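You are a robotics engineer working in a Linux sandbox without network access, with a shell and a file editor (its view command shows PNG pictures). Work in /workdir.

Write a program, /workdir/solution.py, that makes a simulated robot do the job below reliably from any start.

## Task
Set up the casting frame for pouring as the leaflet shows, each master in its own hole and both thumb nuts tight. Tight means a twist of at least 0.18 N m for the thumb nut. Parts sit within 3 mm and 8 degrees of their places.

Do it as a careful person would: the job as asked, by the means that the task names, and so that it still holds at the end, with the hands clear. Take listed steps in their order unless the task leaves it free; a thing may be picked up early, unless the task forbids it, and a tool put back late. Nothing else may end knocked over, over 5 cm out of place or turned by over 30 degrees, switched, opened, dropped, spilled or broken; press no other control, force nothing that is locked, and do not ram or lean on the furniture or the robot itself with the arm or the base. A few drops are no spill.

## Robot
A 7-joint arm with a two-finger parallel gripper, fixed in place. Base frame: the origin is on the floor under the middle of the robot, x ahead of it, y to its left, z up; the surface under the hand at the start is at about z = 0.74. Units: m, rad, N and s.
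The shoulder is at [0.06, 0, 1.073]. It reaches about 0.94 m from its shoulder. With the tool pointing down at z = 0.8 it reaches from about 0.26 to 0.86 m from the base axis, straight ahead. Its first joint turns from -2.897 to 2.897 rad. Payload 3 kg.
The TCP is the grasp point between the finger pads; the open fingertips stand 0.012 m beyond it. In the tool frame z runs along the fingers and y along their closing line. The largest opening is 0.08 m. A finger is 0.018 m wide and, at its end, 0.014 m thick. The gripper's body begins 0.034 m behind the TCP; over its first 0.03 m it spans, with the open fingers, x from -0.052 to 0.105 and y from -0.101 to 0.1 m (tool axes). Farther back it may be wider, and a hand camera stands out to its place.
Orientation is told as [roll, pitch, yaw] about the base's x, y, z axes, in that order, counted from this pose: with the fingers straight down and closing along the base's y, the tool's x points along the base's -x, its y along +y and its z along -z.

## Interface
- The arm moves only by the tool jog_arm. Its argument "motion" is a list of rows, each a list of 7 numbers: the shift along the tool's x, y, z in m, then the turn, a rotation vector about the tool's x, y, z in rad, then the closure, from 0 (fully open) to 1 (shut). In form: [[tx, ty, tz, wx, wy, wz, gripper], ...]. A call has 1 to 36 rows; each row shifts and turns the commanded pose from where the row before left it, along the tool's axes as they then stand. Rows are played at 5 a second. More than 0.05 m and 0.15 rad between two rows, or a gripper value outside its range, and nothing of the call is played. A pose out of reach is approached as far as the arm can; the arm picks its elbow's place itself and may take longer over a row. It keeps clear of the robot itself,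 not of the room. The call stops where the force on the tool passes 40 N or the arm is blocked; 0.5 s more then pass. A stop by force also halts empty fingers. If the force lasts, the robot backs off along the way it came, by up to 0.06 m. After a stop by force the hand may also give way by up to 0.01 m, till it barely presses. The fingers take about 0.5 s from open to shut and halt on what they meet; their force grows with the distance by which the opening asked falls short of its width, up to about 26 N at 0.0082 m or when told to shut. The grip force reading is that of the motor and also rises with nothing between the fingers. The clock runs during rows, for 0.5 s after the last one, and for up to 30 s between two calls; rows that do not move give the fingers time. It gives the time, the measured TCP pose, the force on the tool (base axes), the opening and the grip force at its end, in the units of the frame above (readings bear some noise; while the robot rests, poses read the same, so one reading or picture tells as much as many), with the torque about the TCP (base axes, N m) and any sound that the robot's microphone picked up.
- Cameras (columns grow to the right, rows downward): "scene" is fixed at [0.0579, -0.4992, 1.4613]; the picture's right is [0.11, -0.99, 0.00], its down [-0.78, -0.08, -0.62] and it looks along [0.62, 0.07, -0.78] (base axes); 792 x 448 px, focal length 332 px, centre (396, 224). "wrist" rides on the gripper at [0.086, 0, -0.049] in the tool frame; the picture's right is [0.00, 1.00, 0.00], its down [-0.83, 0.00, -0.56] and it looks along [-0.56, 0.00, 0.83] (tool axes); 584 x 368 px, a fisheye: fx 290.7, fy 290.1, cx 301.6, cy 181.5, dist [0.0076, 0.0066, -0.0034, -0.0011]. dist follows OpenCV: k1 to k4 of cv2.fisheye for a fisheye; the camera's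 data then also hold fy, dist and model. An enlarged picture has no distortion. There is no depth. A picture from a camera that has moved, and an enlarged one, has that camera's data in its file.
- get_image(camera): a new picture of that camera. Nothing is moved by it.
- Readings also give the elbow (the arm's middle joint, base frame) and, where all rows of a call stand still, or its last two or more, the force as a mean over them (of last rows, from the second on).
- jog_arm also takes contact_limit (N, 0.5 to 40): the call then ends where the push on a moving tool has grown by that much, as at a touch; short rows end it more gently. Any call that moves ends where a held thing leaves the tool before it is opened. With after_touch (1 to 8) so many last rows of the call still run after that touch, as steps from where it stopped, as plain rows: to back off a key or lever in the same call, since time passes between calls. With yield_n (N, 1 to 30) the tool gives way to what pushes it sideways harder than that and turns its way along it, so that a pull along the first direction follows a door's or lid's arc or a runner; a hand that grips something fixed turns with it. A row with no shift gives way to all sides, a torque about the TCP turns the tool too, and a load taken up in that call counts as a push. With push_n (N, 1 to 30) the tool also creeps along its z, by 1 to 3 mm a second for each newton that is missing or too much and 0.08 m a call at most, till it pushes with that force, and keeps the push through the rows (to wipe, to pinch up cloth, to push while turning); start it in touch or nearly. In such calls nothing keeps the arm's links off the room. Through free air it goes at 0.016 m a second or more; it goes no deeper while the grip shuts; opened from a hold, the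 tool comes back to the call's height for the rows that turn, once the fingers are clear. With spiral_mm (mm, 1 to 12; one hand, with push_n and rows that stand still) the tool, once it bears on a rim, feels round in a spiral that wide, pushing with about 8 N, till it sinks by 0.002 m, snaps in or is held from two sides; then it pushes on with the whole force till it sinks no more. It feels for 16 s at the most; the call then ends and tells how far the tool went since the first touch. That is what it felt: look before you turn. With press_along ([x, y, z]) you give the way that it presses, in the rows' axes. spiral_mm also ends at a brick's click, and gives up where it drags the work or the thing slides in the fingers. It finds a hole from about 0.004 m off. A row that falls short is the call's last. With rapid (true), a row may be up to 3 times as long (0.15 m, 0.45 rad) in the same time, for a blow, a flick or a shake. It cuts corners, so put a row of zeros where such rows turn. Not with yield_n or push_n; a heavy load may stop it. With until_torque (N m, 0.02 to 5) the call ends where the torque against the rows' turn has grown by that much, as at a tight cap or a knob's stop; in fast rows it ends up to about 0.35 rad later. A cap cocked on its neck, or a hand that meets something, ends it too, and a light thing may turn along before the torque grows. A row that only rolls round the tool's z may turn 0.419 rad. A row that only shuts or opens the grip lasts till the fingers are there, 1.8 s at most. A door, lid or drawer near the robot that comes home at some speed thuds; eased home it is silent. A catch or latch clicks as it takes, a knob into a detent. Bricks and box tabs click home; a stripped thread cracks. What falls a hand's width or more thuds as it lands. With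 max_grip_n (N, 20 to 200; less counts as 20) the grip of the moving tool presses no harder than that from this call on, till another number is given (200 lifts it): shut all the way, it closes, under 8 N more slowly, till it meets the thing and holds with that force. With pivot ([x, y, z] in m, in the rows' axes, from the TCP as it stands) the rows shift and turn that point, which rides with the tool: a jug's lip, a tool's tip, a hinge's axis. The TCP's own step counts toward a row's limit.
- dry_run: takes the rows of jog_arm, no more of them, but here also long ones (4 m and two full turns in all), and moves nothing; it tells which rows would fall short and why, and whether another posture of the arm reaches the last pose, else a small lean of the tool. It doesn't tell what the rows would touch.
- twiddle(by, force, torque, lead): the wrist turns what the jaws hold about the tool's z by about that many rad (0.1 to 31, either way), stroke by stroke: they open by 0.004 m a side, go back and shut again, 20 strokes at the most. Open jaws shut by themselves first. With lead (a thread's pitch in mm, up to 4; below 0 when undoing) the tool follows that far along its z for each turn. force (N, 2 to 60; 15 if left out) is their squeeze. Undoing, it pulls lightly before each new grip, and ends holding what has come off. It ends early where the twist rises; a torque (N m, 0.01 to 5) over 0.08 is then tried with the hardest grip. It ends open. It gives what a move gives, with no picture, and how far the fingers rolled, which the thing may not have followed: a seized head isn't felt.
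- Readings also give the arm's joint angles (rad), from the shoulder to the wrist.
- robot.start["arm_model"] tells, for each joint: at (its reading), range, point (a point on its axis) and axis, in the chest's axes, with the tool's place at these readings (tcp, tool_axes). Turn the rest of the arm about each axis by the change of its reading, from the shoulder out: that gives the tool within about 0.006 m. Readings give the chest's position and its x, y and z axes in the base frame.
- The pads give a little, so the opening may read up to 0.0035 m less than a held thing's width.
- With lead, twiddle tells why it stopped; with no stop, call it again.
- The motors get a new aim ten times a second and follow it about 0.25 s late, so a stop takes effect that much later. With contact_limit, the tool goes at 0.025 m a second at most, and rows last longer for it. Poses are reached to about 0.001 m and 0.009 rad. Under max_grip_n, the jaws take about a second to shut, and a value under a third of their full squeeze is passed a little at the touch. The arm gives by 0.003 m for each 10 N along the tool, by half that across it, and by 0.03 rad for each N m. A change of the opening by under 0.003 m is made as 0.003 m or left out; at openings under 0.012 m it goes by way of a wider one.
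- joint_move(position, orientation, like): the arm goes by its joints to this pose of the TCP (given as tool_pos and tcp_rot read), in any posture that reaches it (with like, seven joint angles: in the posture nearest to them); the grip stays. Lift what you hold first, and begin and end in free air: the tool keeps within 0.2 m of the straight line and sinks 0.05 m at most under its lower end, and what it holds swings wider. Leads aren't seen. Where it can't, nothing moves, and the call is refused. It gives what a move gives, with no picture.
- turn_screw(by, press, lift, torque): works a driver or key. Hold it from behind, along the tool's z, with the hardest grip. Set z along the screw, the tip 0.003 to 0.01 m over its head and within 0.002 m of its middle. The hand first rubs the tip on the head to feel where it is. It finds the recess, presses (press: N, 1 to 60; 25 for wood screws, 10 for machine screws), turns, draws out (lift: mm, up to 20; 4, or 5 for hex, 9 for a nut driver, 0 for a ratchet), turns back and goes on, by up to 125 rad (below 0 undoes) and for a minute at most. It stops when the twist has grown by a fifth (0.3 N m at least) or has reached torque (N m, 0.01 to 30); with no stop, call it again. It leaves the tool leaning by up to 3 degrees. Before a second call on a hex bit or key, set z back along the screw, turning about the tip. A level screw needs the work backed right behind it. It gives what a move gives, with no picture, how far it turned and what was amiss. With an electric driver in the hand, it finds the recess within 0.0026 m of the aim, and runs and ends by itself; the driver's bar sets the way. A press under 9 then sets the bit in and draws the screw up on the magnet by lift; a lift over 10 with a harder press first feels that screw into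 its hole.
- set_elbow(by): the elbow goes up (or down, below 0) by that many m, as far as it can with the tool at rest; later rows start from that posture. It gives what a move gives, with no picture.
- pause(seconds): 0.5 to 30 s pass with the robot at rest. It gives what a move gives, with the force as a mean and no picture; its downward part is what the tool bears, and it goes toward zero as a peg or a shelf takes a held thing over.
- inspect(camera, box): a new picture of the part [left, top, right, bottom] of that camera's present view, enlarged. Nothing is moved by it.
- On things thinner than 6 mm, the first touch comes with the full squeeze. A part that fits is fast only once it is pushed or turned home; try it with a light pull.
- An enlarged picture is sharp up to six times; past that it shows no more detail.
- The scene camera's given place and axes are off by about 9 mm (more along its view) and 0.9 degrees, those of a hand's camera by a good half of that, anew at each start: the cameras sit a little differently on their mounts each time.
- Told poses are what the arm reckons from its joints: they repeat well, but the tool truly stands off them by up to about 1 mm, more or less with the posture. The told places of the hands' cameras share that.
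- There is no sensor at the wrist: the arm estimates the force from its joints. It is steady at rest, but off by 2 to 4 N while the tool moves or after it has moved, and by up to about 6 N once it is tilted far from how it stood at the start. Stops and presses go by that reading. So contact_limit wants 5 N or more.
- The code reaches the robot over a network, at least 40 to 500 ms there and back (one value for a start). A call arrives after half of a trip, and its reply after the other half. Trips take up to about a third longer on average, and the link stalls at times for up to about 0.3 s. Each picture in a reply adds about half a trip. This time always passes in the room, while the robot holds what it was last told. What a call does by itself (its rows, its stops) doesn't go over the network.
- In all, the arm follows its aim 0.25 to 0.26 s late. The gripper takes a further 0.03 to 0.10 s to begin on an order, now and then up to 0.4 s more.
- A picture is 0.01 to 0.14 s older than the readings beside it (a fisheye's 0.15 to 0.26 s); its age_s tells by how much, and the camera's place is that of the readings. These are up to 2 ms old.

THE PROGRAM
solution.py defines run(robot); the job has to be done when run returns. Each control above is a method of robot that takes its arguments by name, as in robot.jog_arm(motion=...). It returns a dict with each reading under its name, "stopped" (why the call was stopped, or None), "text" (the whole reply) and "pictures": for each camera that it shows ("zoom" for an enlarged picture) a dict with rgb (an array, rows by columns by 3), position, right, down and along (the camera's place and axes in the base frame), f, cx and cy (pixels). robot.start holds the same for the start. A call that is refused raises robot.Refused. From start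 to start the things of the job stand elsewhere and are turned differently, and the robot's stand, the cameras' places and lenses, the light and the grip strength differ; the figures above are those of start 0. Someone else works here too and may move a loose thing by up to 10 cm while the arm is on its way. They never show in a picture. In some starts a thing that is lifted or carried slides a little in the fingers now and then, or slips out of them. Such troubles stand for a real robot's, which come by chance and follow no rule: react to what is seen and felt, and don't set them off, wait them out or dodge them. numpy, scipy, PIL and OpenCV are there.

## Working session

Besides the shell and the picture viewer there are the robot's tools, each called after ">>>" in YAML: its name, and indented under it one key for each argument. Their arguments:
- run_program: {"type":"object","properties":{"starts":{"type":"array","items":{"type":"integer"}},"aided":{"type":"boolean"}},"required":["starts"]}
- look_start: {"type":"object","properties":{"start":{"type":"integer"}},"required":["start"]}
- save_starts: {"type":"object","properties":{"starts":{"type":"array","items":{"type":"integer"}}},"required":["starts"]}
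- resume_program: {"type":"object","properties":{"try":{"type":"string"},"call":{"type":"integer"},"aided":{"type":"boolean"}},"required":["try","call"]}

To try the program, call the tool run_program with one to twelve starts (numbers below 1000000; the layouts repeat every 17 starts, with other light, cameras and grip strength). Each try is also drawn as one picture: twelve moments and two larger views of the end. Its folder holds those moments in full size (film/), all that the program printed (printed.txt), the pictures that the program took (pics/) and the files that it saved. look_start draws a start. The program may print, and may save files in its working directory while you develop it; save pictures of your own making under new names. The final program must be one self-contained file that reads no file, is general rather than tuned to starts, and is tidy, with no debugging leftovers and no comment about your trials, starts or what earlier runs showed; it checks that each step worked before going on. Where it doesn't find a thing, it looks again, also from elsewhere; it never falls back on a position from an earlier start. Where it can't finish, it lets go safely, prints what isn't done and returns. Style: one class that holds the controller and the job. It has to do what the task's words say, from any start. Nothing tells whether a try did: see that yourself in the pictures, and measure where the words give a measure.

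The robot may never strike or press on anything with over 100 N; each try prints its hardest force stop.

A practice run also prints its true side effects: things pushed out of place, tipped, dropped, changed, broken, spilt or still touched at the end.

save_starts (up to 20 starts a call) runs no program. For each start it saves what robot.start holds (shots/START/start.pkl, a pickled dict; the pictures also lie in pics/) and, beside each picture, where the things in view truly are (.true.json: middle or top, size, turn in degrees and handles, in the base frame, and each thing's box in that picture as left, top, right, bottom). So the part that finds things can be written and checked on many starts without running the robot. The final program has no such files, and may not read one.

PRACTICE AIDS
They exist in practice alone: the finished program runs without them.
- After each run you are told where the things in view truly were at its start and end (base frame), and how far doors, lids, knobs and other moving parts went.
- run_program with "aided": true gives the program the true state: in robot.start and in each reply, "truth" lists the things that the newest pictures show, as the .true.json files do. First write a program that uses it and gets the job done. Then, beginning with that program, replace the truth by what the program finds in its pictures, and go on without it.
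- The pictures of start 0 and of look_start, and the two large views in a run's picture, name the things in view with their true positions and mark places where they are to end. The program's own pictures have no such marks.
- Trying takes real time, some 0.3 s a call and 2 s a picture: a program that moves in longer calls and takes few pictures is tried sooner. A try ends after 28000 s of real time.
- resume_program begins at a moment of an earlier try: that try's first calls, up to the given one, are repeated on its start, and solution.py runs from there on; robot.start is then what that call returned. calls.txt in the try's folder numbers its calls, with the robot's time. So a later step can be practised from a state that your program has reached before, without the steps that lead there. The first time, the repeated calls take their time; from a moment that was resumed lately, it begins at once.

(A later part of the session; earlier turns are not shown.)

```bash
cd /workdir; wc -l src/*.py; cat src/a_head.py src/b_shapes.py
```

```text
    98 src/a_head.py
   199 src/b_shapes.py
   150 src/c_arm.py
   357 src/d_see.py
   263 src/e_survey.py
   282 src/f_plan.py
   435 src/g_job.py
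  1784 total
"""Sets up the casting frame: masters, walls, clamp bar and thumb nuts, in the leaflet's order.

Every part is measured by fitting its shape to the wrist camera's pictures: on the table, in the
fingers and at its place. Poses are 4 x 4 matrices in m; the parts' dimensions are given in mm.
"""
from itertools import chain, islice, product
from types import SimpleNamespace

import cv2
import numpy as np
from scipy import ndimage
from scipy.spatial import ConvexHull, cKDTree
from scipy.spatial.transform import Rotation

MM = 1e-3
UP = np.array([0.0, 0.0, 1.0])
SHOULDER = np.array([0.06, 0.0, 0.0])
FINGERS_DOWN = np.diag([-1.0, 1.0, -1.0, 1.0])


def pose(at=(0, 0, 0), turn=(0, 0, 0)):
    """The pose with this place and rotation vector."""
    matrix = np.eye(4)
    matrix[:3, :3] = Rotation.from_rotvec(np.array(turn, float)).as_matrix()
    matrix[:3, 3] = at
    return matrix


def upright(at, yaw):
    return pose(at, yaw * UP)


def inverse(matrix):
    return np.linalg.inv(matrix)


def carry(matrix, points):
    return np.asarray(points, float) @ matrix[:3, :3].T + matrix[:3, 3]


def shifted(matrix, by):
    return pose(by) @ matrix


def about(point, turn):
    """The move that turns things about a point."""
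    return pose(point, turn) @ pose(-np.asarray(point))


def turn_of(matrix):
    return Rotation.from_matrix(matrix[..., :3, :3]).as_rotvec()


def yaw_of(matrix):
    return np.arctan2(matrix[1, 0], matrix[0, 0])


def tilt_of(matrix):
    return np.arccos(np.clip(matrix[2, 2], -1, 1))


def wrap(angle):
    return (angle + np.pi) % (2 * np.pi) - np.pi


def norm(vectors):
    return np.linalg.norm(vectors, axis=-1)


def heading(angle):
    return np.array([np.cos(angle), np.sin(angle), 0.0])


def polar(point):
    """Bearing and distance from the shoulder's upright axis."""
    x, y = point[0] - SHOULDER[0], point[1] - SHOULDER[1]
    return np.arctan2(y, x), np.hypot(x, y)


def to_course(tool):
    """A tool pose as bearing, distance, height, lean (two numbers) and roll, in which paths are drawn."""
    bearing, distance = polar(tool[:3, 3])
    local = upright((0, 0, 0), -bearing) @ tool @ FINGERS_DOWN
    axis = np.cross(UP, local[:3, 2])
    lean = axis / max(norm(axis), 1e-9) * tilt_of(local)
    roll = yaw_of(pose(turn=-lean) @ local)
    return np.array([bearing, distance, tool[2, 3], lean[0], lean[1], wrap(roll - MID_ROLL) + MID_ROLL])


def from_course(course):
    bearing, distance, height, side, forward, roll = course
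    return (upright(SHOULDER + distance * heading(bearing) + height * UP, bearing)
            @ pose(turn=(side, forward, 0)) @ upright((0, 0, 0), roll) @ FINGERS_DOWN)


MID_ROLL = 0.785
CAMERA = pose((0.086, 0, -0.049))
CAMERA[:3, :3] = np.array([[0, -0.8277, -0.5611], [1, 0, 0], [0, -0.5611, 0.8277]]) / np.hypot(0.8277, 0.5611)


def ball(x, y, z, *radii):
    count = 260 if max(radii) > 5 else 70
    height = (np.arange(count) + 0.5) * 2 / count - 1
    around = np.arange(count) * np.pi * (3 - np.sqrt(5))
    unit = np.c_[np.sqrt(1 - height ** 2) * np.cos(around), np.sqrt(1 - height ** 2) * np.sin(around), height]
    return (unit * radii * (1 + 1.5 / count) + [x, y, z]) * MM


def rod(*ends):
    return np.vstack([ball(*ends[:4]), ball(*ends[4:])])


def drum(*levels, x=0):
    """A round piece through these heights and radii."""
    ring = np.array([heading(angle) for angle in np.arange(40) * np.pi / 20])
    return np.vstack([ring * radius + [x, 0, z] for z, radius in zip(levels[::2], levels[1::2])]) * MM


def block(xs, ys, zs):
    return np.array([(x, y, z) for x in xs for y in ys for z in zs]) * MM


def pair(piece, axis=0):
    return piece, piece * np.where(np.arange(3) == axis, -1, 1)


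def skin(pieces, spacing):
    """Points about this far apart on the faces of convex pieces."""
    points = []
    for piece in pieces:
        for a, b, c in piece[ConvexHull(piece).simplices]:
            count = int(max(norm(b - a), norm(c - a), norm(c - b)) / spacing) + 1
            u, v = np.array(np.triu_indices(count + 1))[..., None] / count
            points.append(a + (b - a) * u + (c - a) * (1 - v))
    points = np.vstack(points)
    return points[np.unique(np.round(points / spacing), axis=0, return_index=True)[1]]


def before_lens(piece, depths):
    """What is left of a convex piece where its corners' depths are positive."""
    front = depths > 0
    shares = depths[front, None] / (depths[front, None] - depths[~front])
    cuts = piece[front, None] + shares[..., None] * (piece[~front] - piece[front, None])
    return np.vstack([piece[front], cuts.reshape(-1, 3)])


def figure(*pieces):
    """A master's origin is the end of its peg, and it faces along -y."""
    return [drum(0, 4, 1.1, 5, 6, 5), drum(6.1, 10, 16.3, 10, 17, 9.2), *pieces]


def long_wall():
    def length(x0, x1):
        return np.vstack([block((x0, x1), (-3, 3), (0, 70)), block((x0 + 1, x1 - 1), (-1.5, 1.5), (72,))])
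    return [block((-95, 95), (-3, 3), (0, 36)), length(-76.1, 76.1), *pair(length(82.9, 95))]


def short_wall():
    return [block((-61, 61), (-3, 3), (36, 72)), block((-42.1, 42.1), (-3, 3), (0, 72)),
            *pair(block((48.9, 61), (-3, 3), (0, 72)))]


def fingers(opening):
    half = opening / 2 / MM
    pad = block((-9, 9), (half, half + 14), (-6, 12))
    link = np.vstack([block((-9, 9), (half + 6, half + 14), (-6,)), block((-11, 11), (half + 12, half + 26), (-25, -34))])
    return [*pair(pad, 1), *pair(link, 1)]


def kind(colour, pieces, turns, family):
    """A sort of part. `turns` tells in how many turns about its upright axis it looks the same, 0 if in all."""
    corners = np.vstack(pieces)
    corners = corners[ConvexHull(corners).vertices]
    return SimpleNamespace(colour=colour, pieces=pieces, turns=turns, family=family, corners=corners,
                           middle=UP * corners[:, 2].max() / 2, radius=np.ptp(corners, axis=0).max() / 2,
                           small=family in ("master", "nut"), sunk=11 * MM if family == "wall" else -1,
                           skin=skin(pieces, 1.5 * MM), highest_grip=52 * MM)


KINDS = {
    "cone": kind("white", figure(drum(17, 9.1, 27.8, 4.9)), 0, "master"),
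    "pawn": kind("green", figure(
        ball(0, 0, 51.5, 7.1), ball(0, 0, 43, 7.8, 7.8, 1.5), drum(23, 7.4, 43, 3.0),
        ball(0, 0, 18, 12.5, 12.5, 6)), 0, "master"),
    "mushroom": kind("red", figure(
        ball(0, 0, 41.5, 13.1, 13.1, 6.8), drum(18, 5, 38, 3.5), ball(0, 0, 17.3, 10, 10, 1.9),
        rod(7.4, -3.7, 19.3, 1.9, 10.1, -5, 27.5, 1.8), ball(9.7, -4.9, 27.3, 4.1, 4.1, 2.5)), 1, "master"),
    "penguin": kind("blue", figure(
        rod(0, -6.1, 47.5, 2.1, 0, -12.4, 46.5, 0.4), ball(0, 0, 29.8, 10.2, 9.4, 15.8), ball(0, -0.9, 47.5, 6.8),
        *pair(rod(9.1, 0, 39, 2.7, 14.1, 0.7, 25.5, 1.3)), *pair(ball(4.1, -7.8, 17.5, 2.8, 4.5, 1.2)),
        ball(0, 9.6, 18.2, 3.6, 4.2, 1.9)), 1, "master"),
    "owl": kind("purple", figure(
        ball(0, 0, 31.5, 11.8, 10.5, 17.3), ball(0, -0.9, 48, 10.5, 9.1, 8.3), *pair(rod(5.6, 0, 52.2, 3, 9.1, 0, 58.5, 0.7)),
        *pair(ball(10.5, 1.2, 32.5, 2.8, 7, 11.2)), *pair(ball(4.1, -8.5, 18.2, 3.2, 3.9, 1.7)),
        rod(0, -9.1, 47.2, 1.9, 0, -11.6, 44.5, 0.5)), 1, "master"),
    "cat": kind("yellow", figure(
        ball(0, 1.9, 26.6, 9.2, 10.3, 11.1), ball(0, -1.5, 36.6, 6.5, 6.2, 8.1), ball(0, -3.4, 46.6, 6.9, 6.1, 5.8),
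        *pair(rod(3.6, -2.6, 49.3, 2.5, 5.3, -2.6, 54.8, 0.7)), *pair(rod(2.9, -5.5, 34, 2.5, 3, -7.1, 18, 2.6)),
        *pair(ball(6.6, -1.4, 18, 2.8, 7, 2.2)), rod(0, 11.6, 19, 1.5, 9.4, 10, 18.4, 1.8),
        rod(9.4, 10, 18.4, 1.8, 12.2, 0.7, 18.4, 1.8), rod(12.2, 0.7, 18.4, 1.8, 11.1, -7, 18.6, 0.6)), 1, "master"),
    "rabbit": kind("pink", figure(
        ball(0, 2.2, 24.1, 8, 10.2, 9), ball(0, -4.7, 35.1, 5.5, 6.6, 5.1), *pair(ball(2.9, -1.4, 45.1, 1.9, 1.4, 7.8)),
        ball(0, 12.8, 21.2, 2.9), *pair(rod(2.6, -6.3, 27.6, 1.6, 2.3, -7.6, 17.8, 2.1)),
        *pair(ball(5.8, -0.9, 17.9, 2.7, 8.1, 2.3))), 1, "master"),
    "long wall": kind("teal", long_wall(), 2, "wall"),
    "short wall": kind("orange", short_wall(), 2, "wall"),
    "clamp bar": kind("black", [block((-119, 119), (-10, 10), (0, 12))], 2, "bar"),
    "thumb nut": kind("yellow or glare", [drum(0, 9, 4, 9), drum(4, 14.6, 4.6, 15.1, 13.4, 15.1, 14, 14.6)], 0, "nut"),
}
# To the pads, the penguin with its flippers, feet and tail is one lump that tapers from the flippers up.
KINDS["penguin"].highest_grip = 32 * MM
KINDS["penguin"].skin = skin([*KINDS["penguin"].pieces[:3], np.vstack(KINDS["penguin"].pieces[3:])], 1.5 * MM)

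# The leaflet's steps: each part's x, y, z and turn on the plate, whose FRONT label lies towards -y.
STEPS = [
    [("cone", 54, 20, 10, 0), ("mushroom", -18, 20, 10, 0), ("penguin", -54, 20, 10, 0), ("pawn", 18, 20, 10, 0)],
    [("cone", -54, -20, 10, 0), ("rabbit", 54, -20, 10, 0), ("owl", -18, -20, 10, 0), ("cat", 18, -20, 10, 0)],
    [("long wall", 0, 45.5, 8.8, 0), ("long wall", 0, -45.5, 8.8, 0)],
    [("short wall", 79.5, 0, 8.8, 90), ("short wall", -79.5, 0, 8.8, 90)],
    [("clamp bar", 0, 0, 80.8, 0)],
    [("thumb nut", -106, 0, 92.8, 0), ("thumb nut", 106, 0, 92.8, 0)],
]
PLATE_TOP, STUD_TOP = 16 * MM, 107 * MM
PLATE = kind("grey", [block((-122, 122), (-70, 70), (0, 16))], 1, "plate")
STUDS = pair(drum(16, 4, 105, 4, 107, 2.6, x=106))
PLATE_SKIN = np.vstack([PLATE.skin, skin(STUDS, 1.5 * MM)])
LABEL = kind("label", [block((-24, 24), (-66, -54), (15.8, 16))], 1, "label")
LEAFLET = kind("grey", [carry(pose((0, 0, 2 * MM), (-np.pi / 6, 0, 0)), block((-211, 211), (0, 3), (0, 300)))], 1, "leaflet")

# The hand's points with the fingers shut, and the way each moves as they open.
FINGER = np.vstack([block(np.linspace(-wide, wide, 7), np.linspace(inner, outer, 6), (z,)) for z, wide, inner, outer in (
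    (12, 9, 0, 14), (6, 9, 0, 14), (0, 9, 0, 14), (-6, 9, 0, 14), (-11, 9.5, 6, 17), (-16, 10, 8, 20), (-21, 10.5, 10, 23),
    (-25, 11, 12, 26), (-30, 11, 12, 26))])
BODY = np.vstack([
    block(np.linspace(-24, 24, 10), np.linspace(-104, 104, 41), (-34,)),
    block((-24, 24), np.linspace(-104, 104, 41), (-42, -50)),
    block((-32, 32), np.linspace(-104, 104, 31), (-60, -75, -97)),
    block(np.linspace(-52, -28, 5), np.linspace(-20, 20, 7), (-46, -65, -83)),
    block(np.linspace(32, 85, 9), (-12, 0, 12), (-75,)),
    *[block((x,), np.linspace(-12, 12, 5), (z,)) for x, z in ((79, -66), (89, -60), (99, -53), (106, -63), (112, -74))],
    drum(-115, 46, -150, 60, -200, 60)])
HAND = np.vstack([*pair(FINGER, 1), BODY])
HAND_TRAVEL = np.outer(np.repeat([0.5, -0.5, 0], [len(FINGER), len(FINGER), len(BODY)]), [0, 1, 0])
WRIST = ball(0, 0, 0, 60)[:130:2]

# The survey's map of the table.
CELL = 4 * MM
GRID = np.stack(np.meshgrid(np.arange(-0.5, 1.1, CELL), np.arange(-1.05, 1.05, CELL), [0]), -1)[:, :, 0]


def plate_edges():
    """Points on the edges of the plate's top faces, with the directions that lead off those faces."""
    marks = []

    def rectangle(x0, x1, y0, y1, sign=1):
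        for side, x, y in (-sign, x0, y0), (sign, x1, y1):
            marks.extend((u, y, 0, side) for u in np.linspace(x0 + 3, x1 - 3, int(x1 - x0) // 6))
            marks.extend((x, v, side, 0) for v in np.linspace(y0 + 3, y1 - 3, int(y1 - y0) // 5))

    for xs in (-121, -83.5), (-75.5, 75.5), (83.5, 121):
        for ys in (-69, -49.5), (-41.5, 41.5), (49.5, 69):
            rectangle(*xs, *ys)
    rectangle(-24, 24, -66, -54, -1)
    for _, x, y, _, _ in STEPS[0] + STEPS[1]:
        marks.extend((x + 6.1 * u, y + 6.1 * v, -u, -v) for u, v, _ in map(heading, np.arange(16) * np.pi / 8))
    marks = np.array(marks)
    return np.c_[marks[:, :2] * MM, np.full(len(marks), PLATE_TOP)], np.c_[marks[:, 2:], np.zeros(len(marks))]


PLATE_EDGES, PLATE_EDGE_NORMALS = plate_edges()

# Ranges of hue (degrees), saturation, and brightness as a share of the table's.
COLOURS = {
    "wood": (25, 50, 0.22, 0.6, 0.15, 9), "yellow": (28, 60, 0.66, 1, 0.2, 9), "orange": (8, 26, 0.62, 1, 0.15, 9),
    "red": (348, 367, 0.6, 1, 0.15, 9), "pink": (320, 358, 0.28, 0.62, 0.3, 9), "purple": (248, 305, 0.28, 1, 0.1, 9),
    "blue": (208, 242, 0.36, 1, 0.12, 9), "teal": (162, 198, 0.42, 1, 0.1, 9), "green": (75, 145, 0.33, 1, 0.1, 9),
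    "grey": (0, 360, 0, 0.22, 0.35, 9), "white": (0, 360, 0, 0.26, 0.8, 9), "black": (0, 360, 0, 0.6, 0, 0.33),
    "label": (340, 375, 0.22, 1, 0.3, 9), "glare": (48, 72, 0.25, 1, 1.1, 9),
}
WOOD_RATIOS = np.array([1.145, 1.0, 0.712])

SURVEY_RINGS = (0.5, 0.22), (0.66, 0.1)
CALIBRATION_VIEWS = (0, 0, -0.15), (0, -0.7, 0.5), (0, -1.5, 0.15), (0.3, 0, 0.2), (0, 0.7, 0.3), (0, 2.6, 0.45), (0, 1.6, 0.1), (-0.3, 0, 0.2)
PITCHES = 0, -12, 12, -24, 24, -35, 35, -45, 45
GRIP, TIGHT, NUT_OPENING, LEAD = 26, 0.27, 48 * MM, 1.25 * MM
MOST_SETBACKS, MOST_MOVES = 30, 16
LEVEL = 9, 9, 0.15, 0.02, 0.02, 5
RELEASE, PRESS, RAKE, UPRIGHT_REACH = 7 * MM, 2 * MM, 60 * MM, 0.78

# How far over its seat a part first meets the frame, how far over it it may be let go, and the push (N) it may get.
INSERTIONS = {"master": (6 * MM, 2.5 * MM, 11), "long wall": (8 * MM, 3 * MM, 12), "short wall": (72 * MM, 3 * MM, 12),
              "clamp bar": (27 * MM, 4 * MM, 10), "thumb nut": (15 * MM, 11 * MM, 7)}
# Where to try next, along the tool's level x and y, when a part is stopped at its entry.
ASIDE = np.array([(0, 0), (0, 0), (1, 0), (-1, 0), (0, 0.8), (0, -0.8), (2, 0), (-2, 0), (1, 1.5), (-1, -1.5)]) * MM
# How far (mm, degrees) a part may sit off its grasp, along and about the tool's axes: as a rule, and once it has slid.
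IN_HAND_SPREADS = {True: ((1, 0.6, 0.25, 3, 1.2, 3), (6, 1, 9, 8, 15, 8)),
                   False: ((0.3, 0.1, 0.2, 0.1, 0.5, 0.15), (6, 0.1, 6, 0.1, 6, 0.15))}
```

```bash
cd /workdir; cat src/c_arm.py src/d_see.py
```

```text
class Setback(Exception):
    """A move or a check went wrong, and the part has to be taken up anew."""


class Unfinished(Exception):
    """The job can't go on."""


class FrameSetter:
    """The controller and the job."""

    def __init__(self, robot):
        self.robot = robot
        self.reading = robot.start
        self.closure = 0.0
        self.offset = np.zeros(6)
        self.mount = np.eye(4)
        self.gains = np.ones(3, np.float32)
        self.table = 0.74
        self.plate = self.leaflet = self.bare = self.raised = None
        self.parts = [SimpleNamespace(name=name, kind=KINDS[name], step=step, pose=None, done=False, moves=0, tried=[], missed=[],
                                      place=upright(np.array(at) * MM, np.radians(turn)))
                      for step, places in enumerate(STEPS) for name, *at, turn in places]
        self.held = self.in_hand = self.gripped = self.contact = None
        self.plate_drawn = 0.0
        self.unsure, self.tight, self.reviewed = True, False, 1
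        self.known_grasps = {}
        self.lens = self.make_view(robot.start["pictures"]["wrist"])

    # ---- The arm

    def told_pose(self):
        turn = Rotation.from_euler("xyz", self.reading["tcp_rot"]).as_rotvec()
        return pose(self.reading["tool_pos"], turn) @ FINGERS_DOWN

    def tool(self):
        """The tool's pose in the frame in which the wrist camera's place is told."""
        tool = self.told_pose()
        tool[:3, :3] = pose(turn=self.offset[3:])[:3, :3] @ tool[:3, :3]
        return shifted(tool, self.offset[:3])

    def jog(self, path, step=0.045, rest=0, **options):
        """Goes through these poses in straight lines. Tells why it was stopped, or None."""
        rows, here = [], self.tool()
        for goal in path:
            move = inverse(here) @ goal
            shift, turn = move[:3, 3], turn_of(move)
            count = int(max(1, np.ceil(norm(shift) / step), np.ceil(norm(turn) / min(0.14, 12 * step))))
            for row in range(count):
                along = pose(turn=turn * row / count)[:3, :3].T @ shift / count
                rows.append([*map(float, along), *map(float, turn / count), self.closure])
            here = goal
        rows += [[0.0] * 6 + [self.closure]] * rest
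        for first in range(0, len(rows), 36):
            self.reading = self.robot.jog_arm(motion=rows[first:first + 36], **options)
            if self.reading["stopped"]:
                break
        return self.reading["stopped"]

    def set_opening(self, opening, **options):
        self.closure = float(np.clip(1 - opening / 0.08, 0, 1))
        self.jog([], rest=1, **options)

    def links(self, angles):
        """Tool places and axes, and the joints' axes and points, for rows of joint angles."""
        model = self.robot.start["arm_model"]
        axes, origin = np.tile(np.eye(3), (len(angles), 1, 1)), np.tile(self.robot.start["chest position"], (len(angles), 1))
        joint_axes, joint_points = [], []
        for joint, (axis, point, at) in enumerate(zip(model["axis"], np.array(model["point"]), model["at"])):
            axis = np.array(axis) / norm(axis)
            joint_axes.append(axes @ axis)
            joint_points.append(axes @ point + origin)
            axes = axes @ Rotation.from_rotvec(np.outer(angles[:, joint] - at, axis)).as_matrix()
            origin = joint_points[-1] - axes @ point
        return (axes @ np.array(model["tcp"]) + origin, axes @ np.array(model["tool_axes"]).T,
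                np.stack(joint_axes, 1), np.stack(joint_points, 1))

    def postures(self, tools):
        """Joint angles for these tool poses, and which of the poses are within easy reach."""
        tools = np.array(tools)
        limits = np.array(self.robot.start["arm_model"]["range"]) + [0.15, -0.15]
        limits[3, 0] = 0.68
        usual = np.array([[course[0], 0.4, 0, 1.9, 0, 0.8, -course[5]] for course in map(to_course, tools)])
        angles = np.clip(usual, *limits.T)
        free = np.ones(angles.shape)
        for _ in range(40):
            place, axes, joint_axes, joint_points = self.links(angles)
            error = np.c_[tools[:, :3, 3] - place, 0.3 * turn_of(tools[:, :3, :3] @ axes.transpose(0, 2, 1))]
            rates = np.concatenate([np.cross(joint_axes, place[:, None] - joint_points), 0.3 * joint_axes], 2)
            rates *= free[..., None]
            step = (rates @ np.linalg.solve(rates.transpose(0, 2, 1) @ rates + 2e-4 * np.eye(6), error[..., None]))[..., 0]
            wanted = angles + step / np.maximum(1, np.abs(step).max(1, keepdims=True) / 0.3)
            angles = np.clip(wanted, *limits.T)
            free = np.where(angles == wanted, 1.0, 0.3)
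        return angles, (norm(error) < 0.7 * MM) & (np.abs(angles[:, 2]) < 0.7)

    # ---- Pictures

    def make_view(self, picture):
        told = pose(picture["position"])
        left, _, right = np.linalg.svd(np.array([picture["right"], picture["down"], picture["along"]]).T)
        told[:3, :3] = left @ right
        return SimpleNamespace(rgb=picture["rgb"], told=told, tool=told @ inverse(CAMERA), opening=self.reading["width"],
                               focal=np.array([picture["f"], picture.get("fy", picture["f"])]), dist=picture.get("dist"),
                               centre=np.array([picture["cx"], picture["cy"]]), maps={})

    def snap(self, point=None, radius=None):
        """A wrist picture: the whole of it, or enlarged to this radius around a point."""
        if point is None:
            view = self.make_view(self.robot.get_image(camera="wrist")["pictures"]["wrist"])
        else:
            self.lens.told = self.tool() @ CAMERA
            size = np.array(self.lens.rgb.shape[1::-1])
            half = np.clip(self.lens.focal[0] * np.arctan(radius / norm(point - self.lens.told[:3, 3])), 48, 165)
            middle = np.clip(self.project(self.lens, point), half, size - half)
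            box = [int(edge) for edge in (*(middle - half), *(middle + half))]
            view = self.make_view(self.robot.inspect(camera="wrist", box=box)["pictures"]["zoom"])
        told = self.told_pose()
        seen = np.r_[view.tool[:3, 3] - told[:3, 3], turn_of(view.tool @ inverse(told))]
        self.offset += 0.4 * (seen - self.offset)
        return view

    def camera(self, view):
        return view.told @ self.mount

    def project(self, view, points):
        camera = self.camera(view)
        local = (np.asarray(points) - camera[:3, 3]) @ camera[:3, :3]
        if view.dist is None:
            return view.centre + view.focal * local[..., :2] / np.maximum(local[..., 2:], 1e-3)
        radius = norm(local[..., :2])[..., None] + 1e-12
        angle = np.arctan2(radius, local[..., 2:])
        bent = angle * np.polyval([*view.dist[::-1], 1], np.minimum(angle, 1.4) ** 2)
        return view.centre + view.focal * local[..., :2] * bent / radius

    def rays(self, view, pixels):
        flat = (np.asarray(pixels, float) - view.centre) / view.focal
        if view.dist is not None:
            bent = angle = norm(flat)[..., None] + 1e-12
            for _ in range(5):
                angle = bent / np.polyval([*view.dist[::-1], 1], angle ** 2)
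            flat = flat * np.tan(np.minimum(angle, 1.5)) / bent
        local = np.concatenate([flat, np.ones_like(flat[..., :1])], -1)
        return local / norm(local)[..., None] @ self.camera(view)[:3, :3].T

    def on_level(self, view, pixels, height):
        origin, rays = self.camera(view)[:3, 3], self.rays(view, pixels)
        return origin + rays * (height - origin[2]) / np.minimum(rays[..., 2:], -1e-3)

    def balance(self, views):
        """Takes the camera's colour cast from the table's wood."""
        colours = np.vstack([view.rgb[::4, ::4].reshape(-1, 3) for view in views]) + 1.0
        ratios = colours / colours[:, 1:2]
        wood = (np.abs(np.log(ratios / WOOD_RATIOS)) < [0.15, 1, 0.2]).all(1) & (colours[:, 1] > 40)
        if wood.any():
            self.gains = (WOOD_RATIOS / np.median(ratios[wood], 0)).astype(np.float32)

    def smooth(self, view):
        if "smooth" not in view.maps:
            view.maps["smooth"] = cv2.GaussianBlur(view.rgb.astype(np.float32), (0, 0), 0.8) * self.gains
        return view.maps["smooth"]

    def colour(self, view, name):
        """1 where the picture has this colour, else 0."""
        if "tones" not in view.maps:
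            hue, saturation, value = cv2.split(cv2.cvtColor(self.smooth(view), cv2.COLOR_RGB2HSV))
            wood = (hue > 28) & (hue < 46) & (saturation > 0.28) & (saturation < 0.55)
            view.maps["tones"] = hue, saturation, value / (np.median(value[wood]) if wood.mean() > 0.03 else 150)
        if " or " in name:
            return np.maximum.reduce([self.colour(view, either) for either in name.split(" or ")])
        if name not in view.maps:
            hue, saturation, value = view.maps["tones"]
            first, last, dull, rich, dark, bright = COLOURS[name]
            view.maps[name] = (((hue - first) % 360 <= last - first) & (saturation >= dull) & (saturation <= rich)
                               & (value >= dark) & (value <= bright)).astype(np.uint8)
        return view.maps[name]

    @staticmethod
    def read(image, pixels):
        pixels = np.asarray(pixels, np.float32)
        return cv2.remap(image, pixels[..., 0], pixels[..., 1], cv2.INTER_LINEAR, borderMode=cv2.BORDER_REPLICATE)

    @staticmethod
    def look_up(image, pixels, beyond):
        column, row = np.moveaxis(np.round(np.clip(pixels, -9, 9999)).astype(int), -1, 0)
        inside = (column >= 0) & (row >= 0) & (column < image.shape[1]) & (row < image.shape[0])
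        return np.where(inside, image[row * inside, column * inside], beyond)

    def metres_per_pixel(self, view, points):
        return norm(points - self.camera(view)[:3, 3]) / view.focal[0]

    def outline(self, view, pieces, placed):
        """A shape's silhouette, with points on its rim (in the shape's frame), their pixels and outward normals."""
        mask = np.zeros(view.rgb.shape[:2], np.uint8)
        to_camera = inverse(self.camera(view)) @ placed
        rims = [(np.zeros((0, 3)), np.zeros((0, 2)), np.zeros((0, 2)))]
        for piece in pieces:
            piece = before_lens(piece, carry(to_camera, piece)[:, 2] - 0.01)
            if len(piece) < 4:
                continue
            local = carry(to_camera, piece)
            flat = (local[:, :2] / local[:, 2:] * view.focal).astype(np.float32)
            loop = cv2.convexHull(flat, returnPoints=False)[:, 0]
            loop = np.r_[loop, loop[0]]
            run = np.r_[0, np.cumsum(norm(np.diff(local[loop] / norm(local[loop])[:, None], axis=0)))] * view.focal[0]
            stops = np.linspace(0, run[-1], int(np.clip(run[-1] / 3, 12, 500)), endpoint=False)
            points = np.stack([np.interp(np.r_[stops, run[:-1]], run, column) for column in piece[loop].T], 1)
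            pixels = np.clip(self.project(view, carry(placed, points)), -3000, 3000)
            cv2.fillPoly(mask, [np.round(pixels[np.argsort(np.r_[stops, run[:-1]])] * 16).astype(np.int32)], 1, shift=4)
            points, pixels = points[:len(stops)], pixels[:len(stops)]
            along = np.roll(pixels, -1, 0) - np.roll(pixels, 1, 0)
            rims.append((points, pixels, along[:, ::-1] * [1, -1] / (norm(along)[:, None] + 1e-9)))
        points, pixels, normals = map(np.vstack, zip(*rims))
        outer = self.look_up(mask, pixels + 2 * normals, 1) == 0
        return mask, points[outer], pixels[outer], normals[outer]

    def hand_cover(self, view):
        if "hand" not in view.maps:
            mask = self.outline(view, [*fingers(view.opening), block((-24, 24), (-104, 104), (-50, -34))], view.tool)[0]
            mask = cv2.dilate(mask, np.ones((int(view.focal[0] / 45) | 1,) * 2))
            if view.dist is not None:
                rows, columns = np.indices(mask.shape)
                mask[np.hypot(columns - view.centre[0], rows - view.centre[1]) > 0.98 * view.focal[0]] = 1
            view.maps["hand"] = mask
        return view.maps["hand"]

    def cover(self, view, behind, *subjects):
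        """The pixels in which the hand, or something known that stands before this point, is in the way."""
        mask, eye = self.hand_cover(view).copy(), self.camera(view)[:3, 3]
        things = [(part.kind.pieces, part.pose, part.kind.skin[::11]) for part in self.parts
                  if part.pose is not None and not any(part is subject for subject in subjects)]
        if self.plate is not None:
            things += [([stud], self.plate, stud) for stud in STUDS]
        for pieces, placed, points in things:
            sights = carry(placed, points) - eye
            if behind is None or norm(sights[(sights @ (behind - eye) / norm(sights)).argmax()]) < norm(behind - eye):
                mask |= cv2.dilate(self.outline(view, pieces, placed)[0], np.ones((5, 5)))
        return mask

    def lookalikes(self, view, shape=None, subject=None):
        """The pixels of the hand, of the leaflet, which shows all colours, and of the other known parts of a sort."""
        mask = self.hand_cover(view).copy()
        twins = [(shape, part.pose) for part in self.parts if part.kind is shape and part is not subject]
        for sort, placed in [*twins, (LEAFLET, self.leaflet)]:
            if placed is not None:
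                mask |= cv2.dilate(self.outline(view, sort.pieces, placed)[0], np.ones((5, 5)))
        return mask

    def share_in_view(self, view, hidden, part):
        mask = self.outline(view, part.kind.pieces, part.pose)[0]
        return (mask > hidden).sum() / max(mask.sum(), 1)

    # ---- Fitting shapes to pictures

    @staticmethod
    def peak_offset(strength, index):
        rows = np.arange(len(index))
        index = np.clip(index, 1, strength.shape[1] - 2)
        before, at, after = (strength[rows, index + step] for step in (-1, 0, 1))
        return index + np.clip(0.5 * (after - before) / np.maximum(2 * at - before - after, 1e-6), -1, 1)

    def match_rim(self, view, shape, placed, hidden, reach, by_colour):
        """Pairs the points on a part's rim with the picture's nearest edges, of its colour or of any kind."""
        _, points, pixels, normals = self.outline(view, shape.pieces, placed)
        clear = (self.look_up(hidden, pixels + 3 * normals, 1) | self.look_up(hidden, pixels - 3 * normals, 1)) == 0
        clear &= points[:, 2] > shape.sunk
        points, pixels, normals = points[clear], pixels[clear], normals[clear]
        if len(points) < 5:
            return None
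        scale = self.metres_per_pixel(view, carry(placed, points))
        span = max(reach / np.median(scale), 2.5)
        steps = np.linspace(-span - 2, span + 2, 31)
        line = pixels[:, None] + steps[:, None] * normals[:, None]
        if by_colour:
            profile = self.read(self.colour(view, shape.colour).astype(np.float32), line)
            strength, least = -ndimage.gaussian_filter1d(profile, 2, axis=1, order=1, mode="nearest"), 0.08
        else:
            strength, least = norm(np.gradient(self.read(self.smooth(view), line), steps, axis=1)), 3.0
        index = (strength * np.exp(-0.5 * (steps / span) ** 2)).argmax(1)
        found = (strength[np.arange(len(index)), index] > least) & (index > 0) & (index < 30)
        offsets = steps[0] + self.peak_offset(strength, index) * (steps[1] - steps[0])
        return SimpleNamespace(view=view, points=points[found], normals=normals[found], scale=scale[found], tried=len(points),
                               edges=(pixels + offsets[:, None] * normals)[found])

    def misfit(self, matches, placed):
        return np.concatenate([((self.project(match.view, carry(placed, match.points)) - match.edges) * match.normals).sum(1)
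                               * match.scale for match in matches])

    def solve(self, matches, model, values, spreads, reach):
        """Moves the values that `model` turns into a pose so that the matches fit, as far as their spreads allow."""
        if not matches:
            return values
        noise = np.concatenate([0.12 * MM + 0.25 * match.scale for match in matches])
        share = np.concatenate([np.full(len(match.points), 20 / max(match.tried, 60)) for match in matches])
        for _ in range(3):
            misfit = self.misfit(matches, model(values))
            slopes = np.stack([self.misfit(matches, model(values + 1e-5 * unit)) - misfit for unit in np.eye(len(values))], 1) / 1e-5
            weights = share / noise ** 2 / (1 + (misfit / (noise + 0.3 * reach)) ** 2) ** 2
            values = values - np.linalg.solve(slopes.T @ (slopes * weights[:, None]) + np.diag(spreads ** -2.0),
                                              slopes.T @ (weights * misfit) + values / spreads ** 2)
        return values

    def agreement(self, matches, placed):
        """The share of the visible edge that the pictures confirm."""
        if not matches:
            return 0.0
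        tolerance = np.concatenate([0.3 * MM + 0.5 * match.scale for match in matches])
        return np.exp(-0.5 * (self.misfit(matches, placed) / tolerance) ** 2).sum() / sum(match.tried for match in matches)

    def fit(self, shape, views, covers, start, spreads, frame=None, coarse=(10, 5, 2.5)):
        """Refines a part's pose. The spreads (mm, degrees) tell how far it may be off along and about the frame's axes."""
        frame = pose(start[:3, 3]) if frame is None else frame
        spreads = np.r_[np.array(spreads[:3]) * MM, np.radians(spreads[3:])]

        def model(values):
            return frame @ pose(values[:3], values[3:]) @ inverse(frame) @ start

        values = np.zeros(6)
        for reach, by_colour in [(reach * MM, True) for reach in coarse] + [(1.5 * MM, False), (0.7 * MM, False), (0.7 * MM, False)]:
            matches = [self.match_rim(view, shape, model(values), hidden, reach, by_colour) for view, hidden in zip(views, covers)]
            matches = [match for match in matches if match]
            values = self.solve(matches, model, values, spreads, reach)
        placed = model(values)
        return placed, self.agreement(matches, placed) * min(1, self.filling(shape, views, covers, placed) / 0.7)

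    def filling(self, shape, views, covers, placed):
        """The share of a part's visible silhouette that has its colour."""
        coloured = visible = 0
        for view, hidden in zip(views, covers):
            inside = self.outline(view, shape.pieces, placed)[0] > hidden
            coloured += self.colour(view, "grey" if shape.colour == "white" else shape.colour)[inside].sum()
            visible += inside.sum()
        return coloured / max(visible, 1)

    def guess_poses(self, shape, views, covers, point):
        """Poses in which a part would touch the planes that graze the patches of its colour around this point."""
        normals, levels = [], []
        for view, hidden in zip(views, covers):
            patch = cv2.morphologyEx(self.colour(view, shape.colour) & ~hidden, cv2.MORPH_OPEN, np.ones((2, 2)))
            labels = cv2.connectedComponents(patch)[1]
            rows, columns = np.nonzero(labels)
            away = norm(np.c_[columns, rows] - self.project(view, point)) * self.metres_per_pixel(view, point)
            near = labels[rows, columns][away < shape.radius]
            if len(near) < 20:
                continue
            pixels = np.c_[columns, rows][(labels[rows, columns] == np.bincount(near).argmax()) & (away < 2.2 * shape.radius)]
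            for way in map(heading, np.arange(20) * np.pi / 10):
                extreme = pixels[(pixels @ way[:2]).argmax()]
                if not self.look_up(hidden, extreme + 3 * way[:2], 1):
                    normal = np.cross(*self.rays(view, [extreme, extreme + [way[1], -way[0]]]))
                    normals.append(normal / norm(normal))
                    levels.append(normals[-1] @ self.camera(view)[:3, 3])
        if len(normals) < 20:
            return []
        normals = np.array(normals)
        turns = self.attitudes(shape)
        room = levels - (np.einsum("hij,ki->hkj", turns, normals) @ shape.corners[::len(shape.corners) // 250 + 1].T).max(2)
        weights = np.ones(room.shape)
        for _ in range(4):
            places = np.linalg.solve(np.einsum("hk,ki,kj->hij", weights, normals, normals) + 1e-6 * np.eye(3),
                                     ((weights * room) @ normals)[..., None])[..., 0]
            errors = np.abs(places @ normals.T - room)
            weights = 1 / (1 + errors / MM)
        guesses = []
        for best in np.argsort(np.minimum(errors, 4 * MM).mean(1))[:150]:
            guess = pose(places[best], turn_of(turns[best]))
            if len(guesses) < 5 and all(self.turn_between(shape, guess, other) > 0.6 for other in guesses):
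                guesses.append(guess)
        return guesses

    @staticmethod
    def attitudes(shape):
        """The turns from which a part's pose is guessed. Walls and the bar rest with their length about level, or on end."""
        if not shape.small:
            rolls = range(0, 181 if shape.family == "wall" else 91, 15)
            return Rotation.from_euler("ZYX", list(product(range(0, 360, 6), (-30, -15, 0, 15, 30, 90), rolls)), degrees=True).as_matrix()
        spins = np.arange(0, 360 // shape.turns, 20) if shape.turns else [0]
        angles = [(way, tilt, spin) for tilt in (0, 35, 60, 80, 100, 180) for spin in spins
                  for way in (np.arange(0, 360, 20) if tilt % 180 else (0, 10))]
        return Rotation.from_euler("ZXZ", angles, degrees=True).as_matrix()

    @staticmethod
    def nearest_twin(shape, wanted, actual):
        """Of the poses that look the same as the wanted one, the one that is turned most like the actual one."""
        between = inverse(wanted) @ actual
        spin = np.arctan2(between[1, 0] - between[0, 1], between[0, 0] + between[1, 1])
        if shape.turns:
            spin = np.round(spin * shape.turns / (2 * np.pi)) * 2 * np.pi / shape.turns
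        return wanted @ upright((0, 0, 0), spin)

    def turn_between(self, shape, one, other):
        return norm(turn_of(inverse(self.nearest_twin(shape, one, other)) @ other))

    def plausibility(self, shape, placed):
        """Speaks for a part that stands, and that rests on the table; a small one may also rest in a hole or on the plate."""
        gap = carry(placed, shape.corners)[:, 2].min() - self.table
        if shape.small:
            return -25 * min(*np.abs(gap - np.array([0, 10 * MM, PLATE_TOP])), 4 * MM) - 0.03 * (tilt_of(placed) > 0.5)
        return 25 * min(gap, 0) - 0.12 * (tilt_of(placed) > 0.12)

    def fit_anew(self, shape, views, point, remembered, subject=None):
        """The pose that suits the pictures best, however the part stands or lies, and how well it suits them."""
        def best_of(fits):
            return max(fits, key=lambda fit: fit[1] + self.plausibility(shape, fit[0]))

        covers = [self.cover(view, point, subject) for view in views]
        spreads = (9, 9, 9, 9, 9, 20)
        fits = [self.fit(shape, views, covers, start, spreads if shape.small else (9, 9, 3, 1.5, 1.5, 5)) for start in remembered]
        fits += [self.fit(shape, views, covers, start, (2, 2, 2, 3, 3, 5), coarse=()) for start in remembered]
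        if shape.small or best_of(fits)[1] < 0.7 or tilt_of(best_of(fits)[0]) > 0.12:
            others = [hidden | self.lookalikes(view, shape, subject) for view, hidden in zip(views, covers)]
            guesses = [pose((*point[:2], self.table))] * shape.small + self.guess_poses(shape, views, others, point)
            fits += [self.fit(shape, views, covers, start, spreads) for start in guesses]
        placed, score = best_of(fits)
        if score > 0.25:
            turns = [eighths * np.pi / 4 * UP for eighths in range(1, 8) if shape.turns == 1]
            turns += [(np.pi, 0, 0)] * bool(shape.family in ("wall", "nut") and tilt_of(placed) > 0.12)
            turned = [self.fit(shape, views, covers, placed @ about(shape.middle, turn), spreads, coarse=(4, 3)) for turn in turns]
            placed, score = best_of([(placed, score), *turned])
        face = 2 if shape.small else np.abs(placed[2, :3]).argmax()
        skew = np.cross(placed[:3, face], np.sign(placed[2, face]) * UP)
        level = about(carry(placed, shape.middle), skew) @ placed
        gap = carry(level, shape.corners)[:, 2].min() - self.table
        if norm(skew) < 0.06 and abs(gap) < 2 * MM:
            placed, score = self.fit(shape, views, covers, shifted(level, -gap * UP), (9, 9, 0.1, 0.1, 0.1, 20), coarse=())
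        return placed, score

    # ---- The plate

    def search_plate(self, view, hidden, plate):
        """The plate's pose within 2 cm and 4 degrees of this one that lays its edges on the picture's."""
        across, down = np.meshgrid(np.arange(-145, 146), np.arange(-93, 94))
        level = np.stack([across * MM, down * MM, np.full(across.shape, PLATE_TOP)], -1)
        pixels = self.project(view, carry(plate, level))
        image, clear = self.read(self.smooth(view), pixels), self.look_up(hidden, pixels, 1) == 0
        slopes = [ndimage.gaussian_filter(np.minimum(norm(np.gradient(image, axis=axis)), 15) * clear, 0.8) for axis in (1, 0)]
        slopes = [(slope - ndimage.uniform_filter(slope, 15)).astype(np.float32) for slope in slopes]
        best = (-np.inf, plate)
        for yaw in np.radians(np.arange(-4, 4.1, 0.8)):
            columns, rows = np.round(carry(upright((0, 0, 0), yaw), PLATE_EDGES)[:, :2].T / MM + [[127], [78]]).astype(int)
            total = 0
            for axis, slope in enumerate(slopes):
                template = np.zeros((157, 255), np.float32)
                template[rows, columns] = PLATE_EDGE_NORMALS[:, axis] ** 2
                total = total + cv2.matchTemplate(slope, template, cv2.TM_CCORR)
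            _, score, _, (column, row) = cv2.minMaxLoc(total)
            if score > best[0]:
                best = score, plate @ upright(((column - 18) * MM, (row - 15) * MM, 0), yaw)
        return best[1]

    def match_plate(self, view, hidden, plate, reach):
        """Pairs the plate's edge points with the first edge that is met on the way off the flat top."""
        steps = np.linspace(-reach - 0.4 * MM, reach + 0.4 * MM, 33)
        sideways = np.cross(PLATE_EDGE_NORMALS, UP)
        lines = PLATE_EDGES[:, None] + steps[:, None] * PLATE_EDGE_NORMALS[:, None]
        pixels = self.project(view, carry(plate, lines))
        along = self.project(view, carry(plate, PLATE_EDGES + 0.5 * MM * sideways)) - pixels[:, 16]
        profile = sum(self.read(self.smooth(view), pixels + side * along[:, None]) for side in (-2, -1, 0, 1, 2)) / 5
        strength = norm(np.gradient(profile, axis=1)) / (norm(pixels[:, 17] - pixels[:, 16])[:, None] + 1e-6)
        peaks = ((strength[:, 1:-1] >= strength[:, :-2]) & (strength[:, 1:-1] > strength[:, 2:])
                 & (strength[:, 1:-1] > np.maximum(3.5, 0.4 * strength.max(1, keepdims=True))))
        offsets = steps[0] + self.peak_offset(strength, peaks.argmax(1) + 1) * (steps[1] - steps[0])
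        edges = self.project(view, carry(plate, PLATE_EDGES + offsets[:, None] * PLATE_EDGE_NORMALS))
        clear = (self.look_up(hidden, pixels[:, ::8], 1) == 0).all(1)
        found = clear & peaks.any(1)
        return SimpleNamespace(view=view, points=PLATE_EDGES[found], edges=edges[found], tried=max(clear.sum(), 40),
                               normals=(along[:, ::-1] * [1, -1] / (norm(along)[:, None] + 1e-9))[found],
                               scale=self.metres_per_pixel(view, carry(plate, PLATE_EDGES[found])))

    def fit_plate(self, views, start, spreads=LEVEL):
        """The plate's pose in these pictures, how well it suits them, and the matches."""
        covers = [self.cover(view, None) for view in views]
        start = self.search_plate(views[0], covers[0], start)
        spreads = np.r_[np.array(spreads[:3]) * MM, np.radians(spreads[3:])]
        values = np.zeros(6)
        for reach in 1.8 * MM, 1.2 * MM, 0.9 * MM:
            matches = [self.match_plate(view, hidden, start @ pose(values[:3], values[3:]), reach) for view, hidden in zip(views, covers)]
            values = self.solve(matches, lambda moved: start @ pose(moved[:3], moved[3:]), values, spreads, 0.5 * reach)
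        plate = start @ pose(values[:3], values[3:])
        return plate, self.agreement(matches, plate) * min(1, self.filling(PLATE, views, covers, plate) / 0.7), matches

    def calibrate(self, views):
        """Finds how the wrist camera really sits, from pictures of the plate taken from several sides."""
        fits = [self.fit_plate([view], self.plate, (9, 9, 9, 1.5, 1.5, 5)) for view in views]
        matches = [fit[2][0] for fit in fits if fit[1] > 0.3]
        if len(matches) < 3:
            return False
        start, values = self.plate, np.zeros(12)
        spreads = np.r_[20 * MM, 20 * MM, 4 * MM, 1e-3, 1e-3, 0.1, [8 * MM] * 3, [0.015] * 3]

        def model(values):
            self.mount = pose(values[6:9], values[9:])
            return start @ pose(values[:3], values[3:6])

        for reach in 40 * MM, 10 * MM, 2 * MM:
            values = self.solve(matches, model, values, spreads, reach)
        for reach in 1.5 * MM, 1.0 * MM, 0.9 * MM:
            self.plate = model(values)
            for view in views:
                view.maps.pop("hand", None)
            matches = [self.match_plate(view, self.cover(view, None), self.plate, reach) for view in views]
            values = self.solve(matches, model, values, spreads, 0.5 * reach)
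        self.plate = model(values)
        self.table = self.plate[2, 3]
        return self.agreement(matches, self.plate) > 0.35
```

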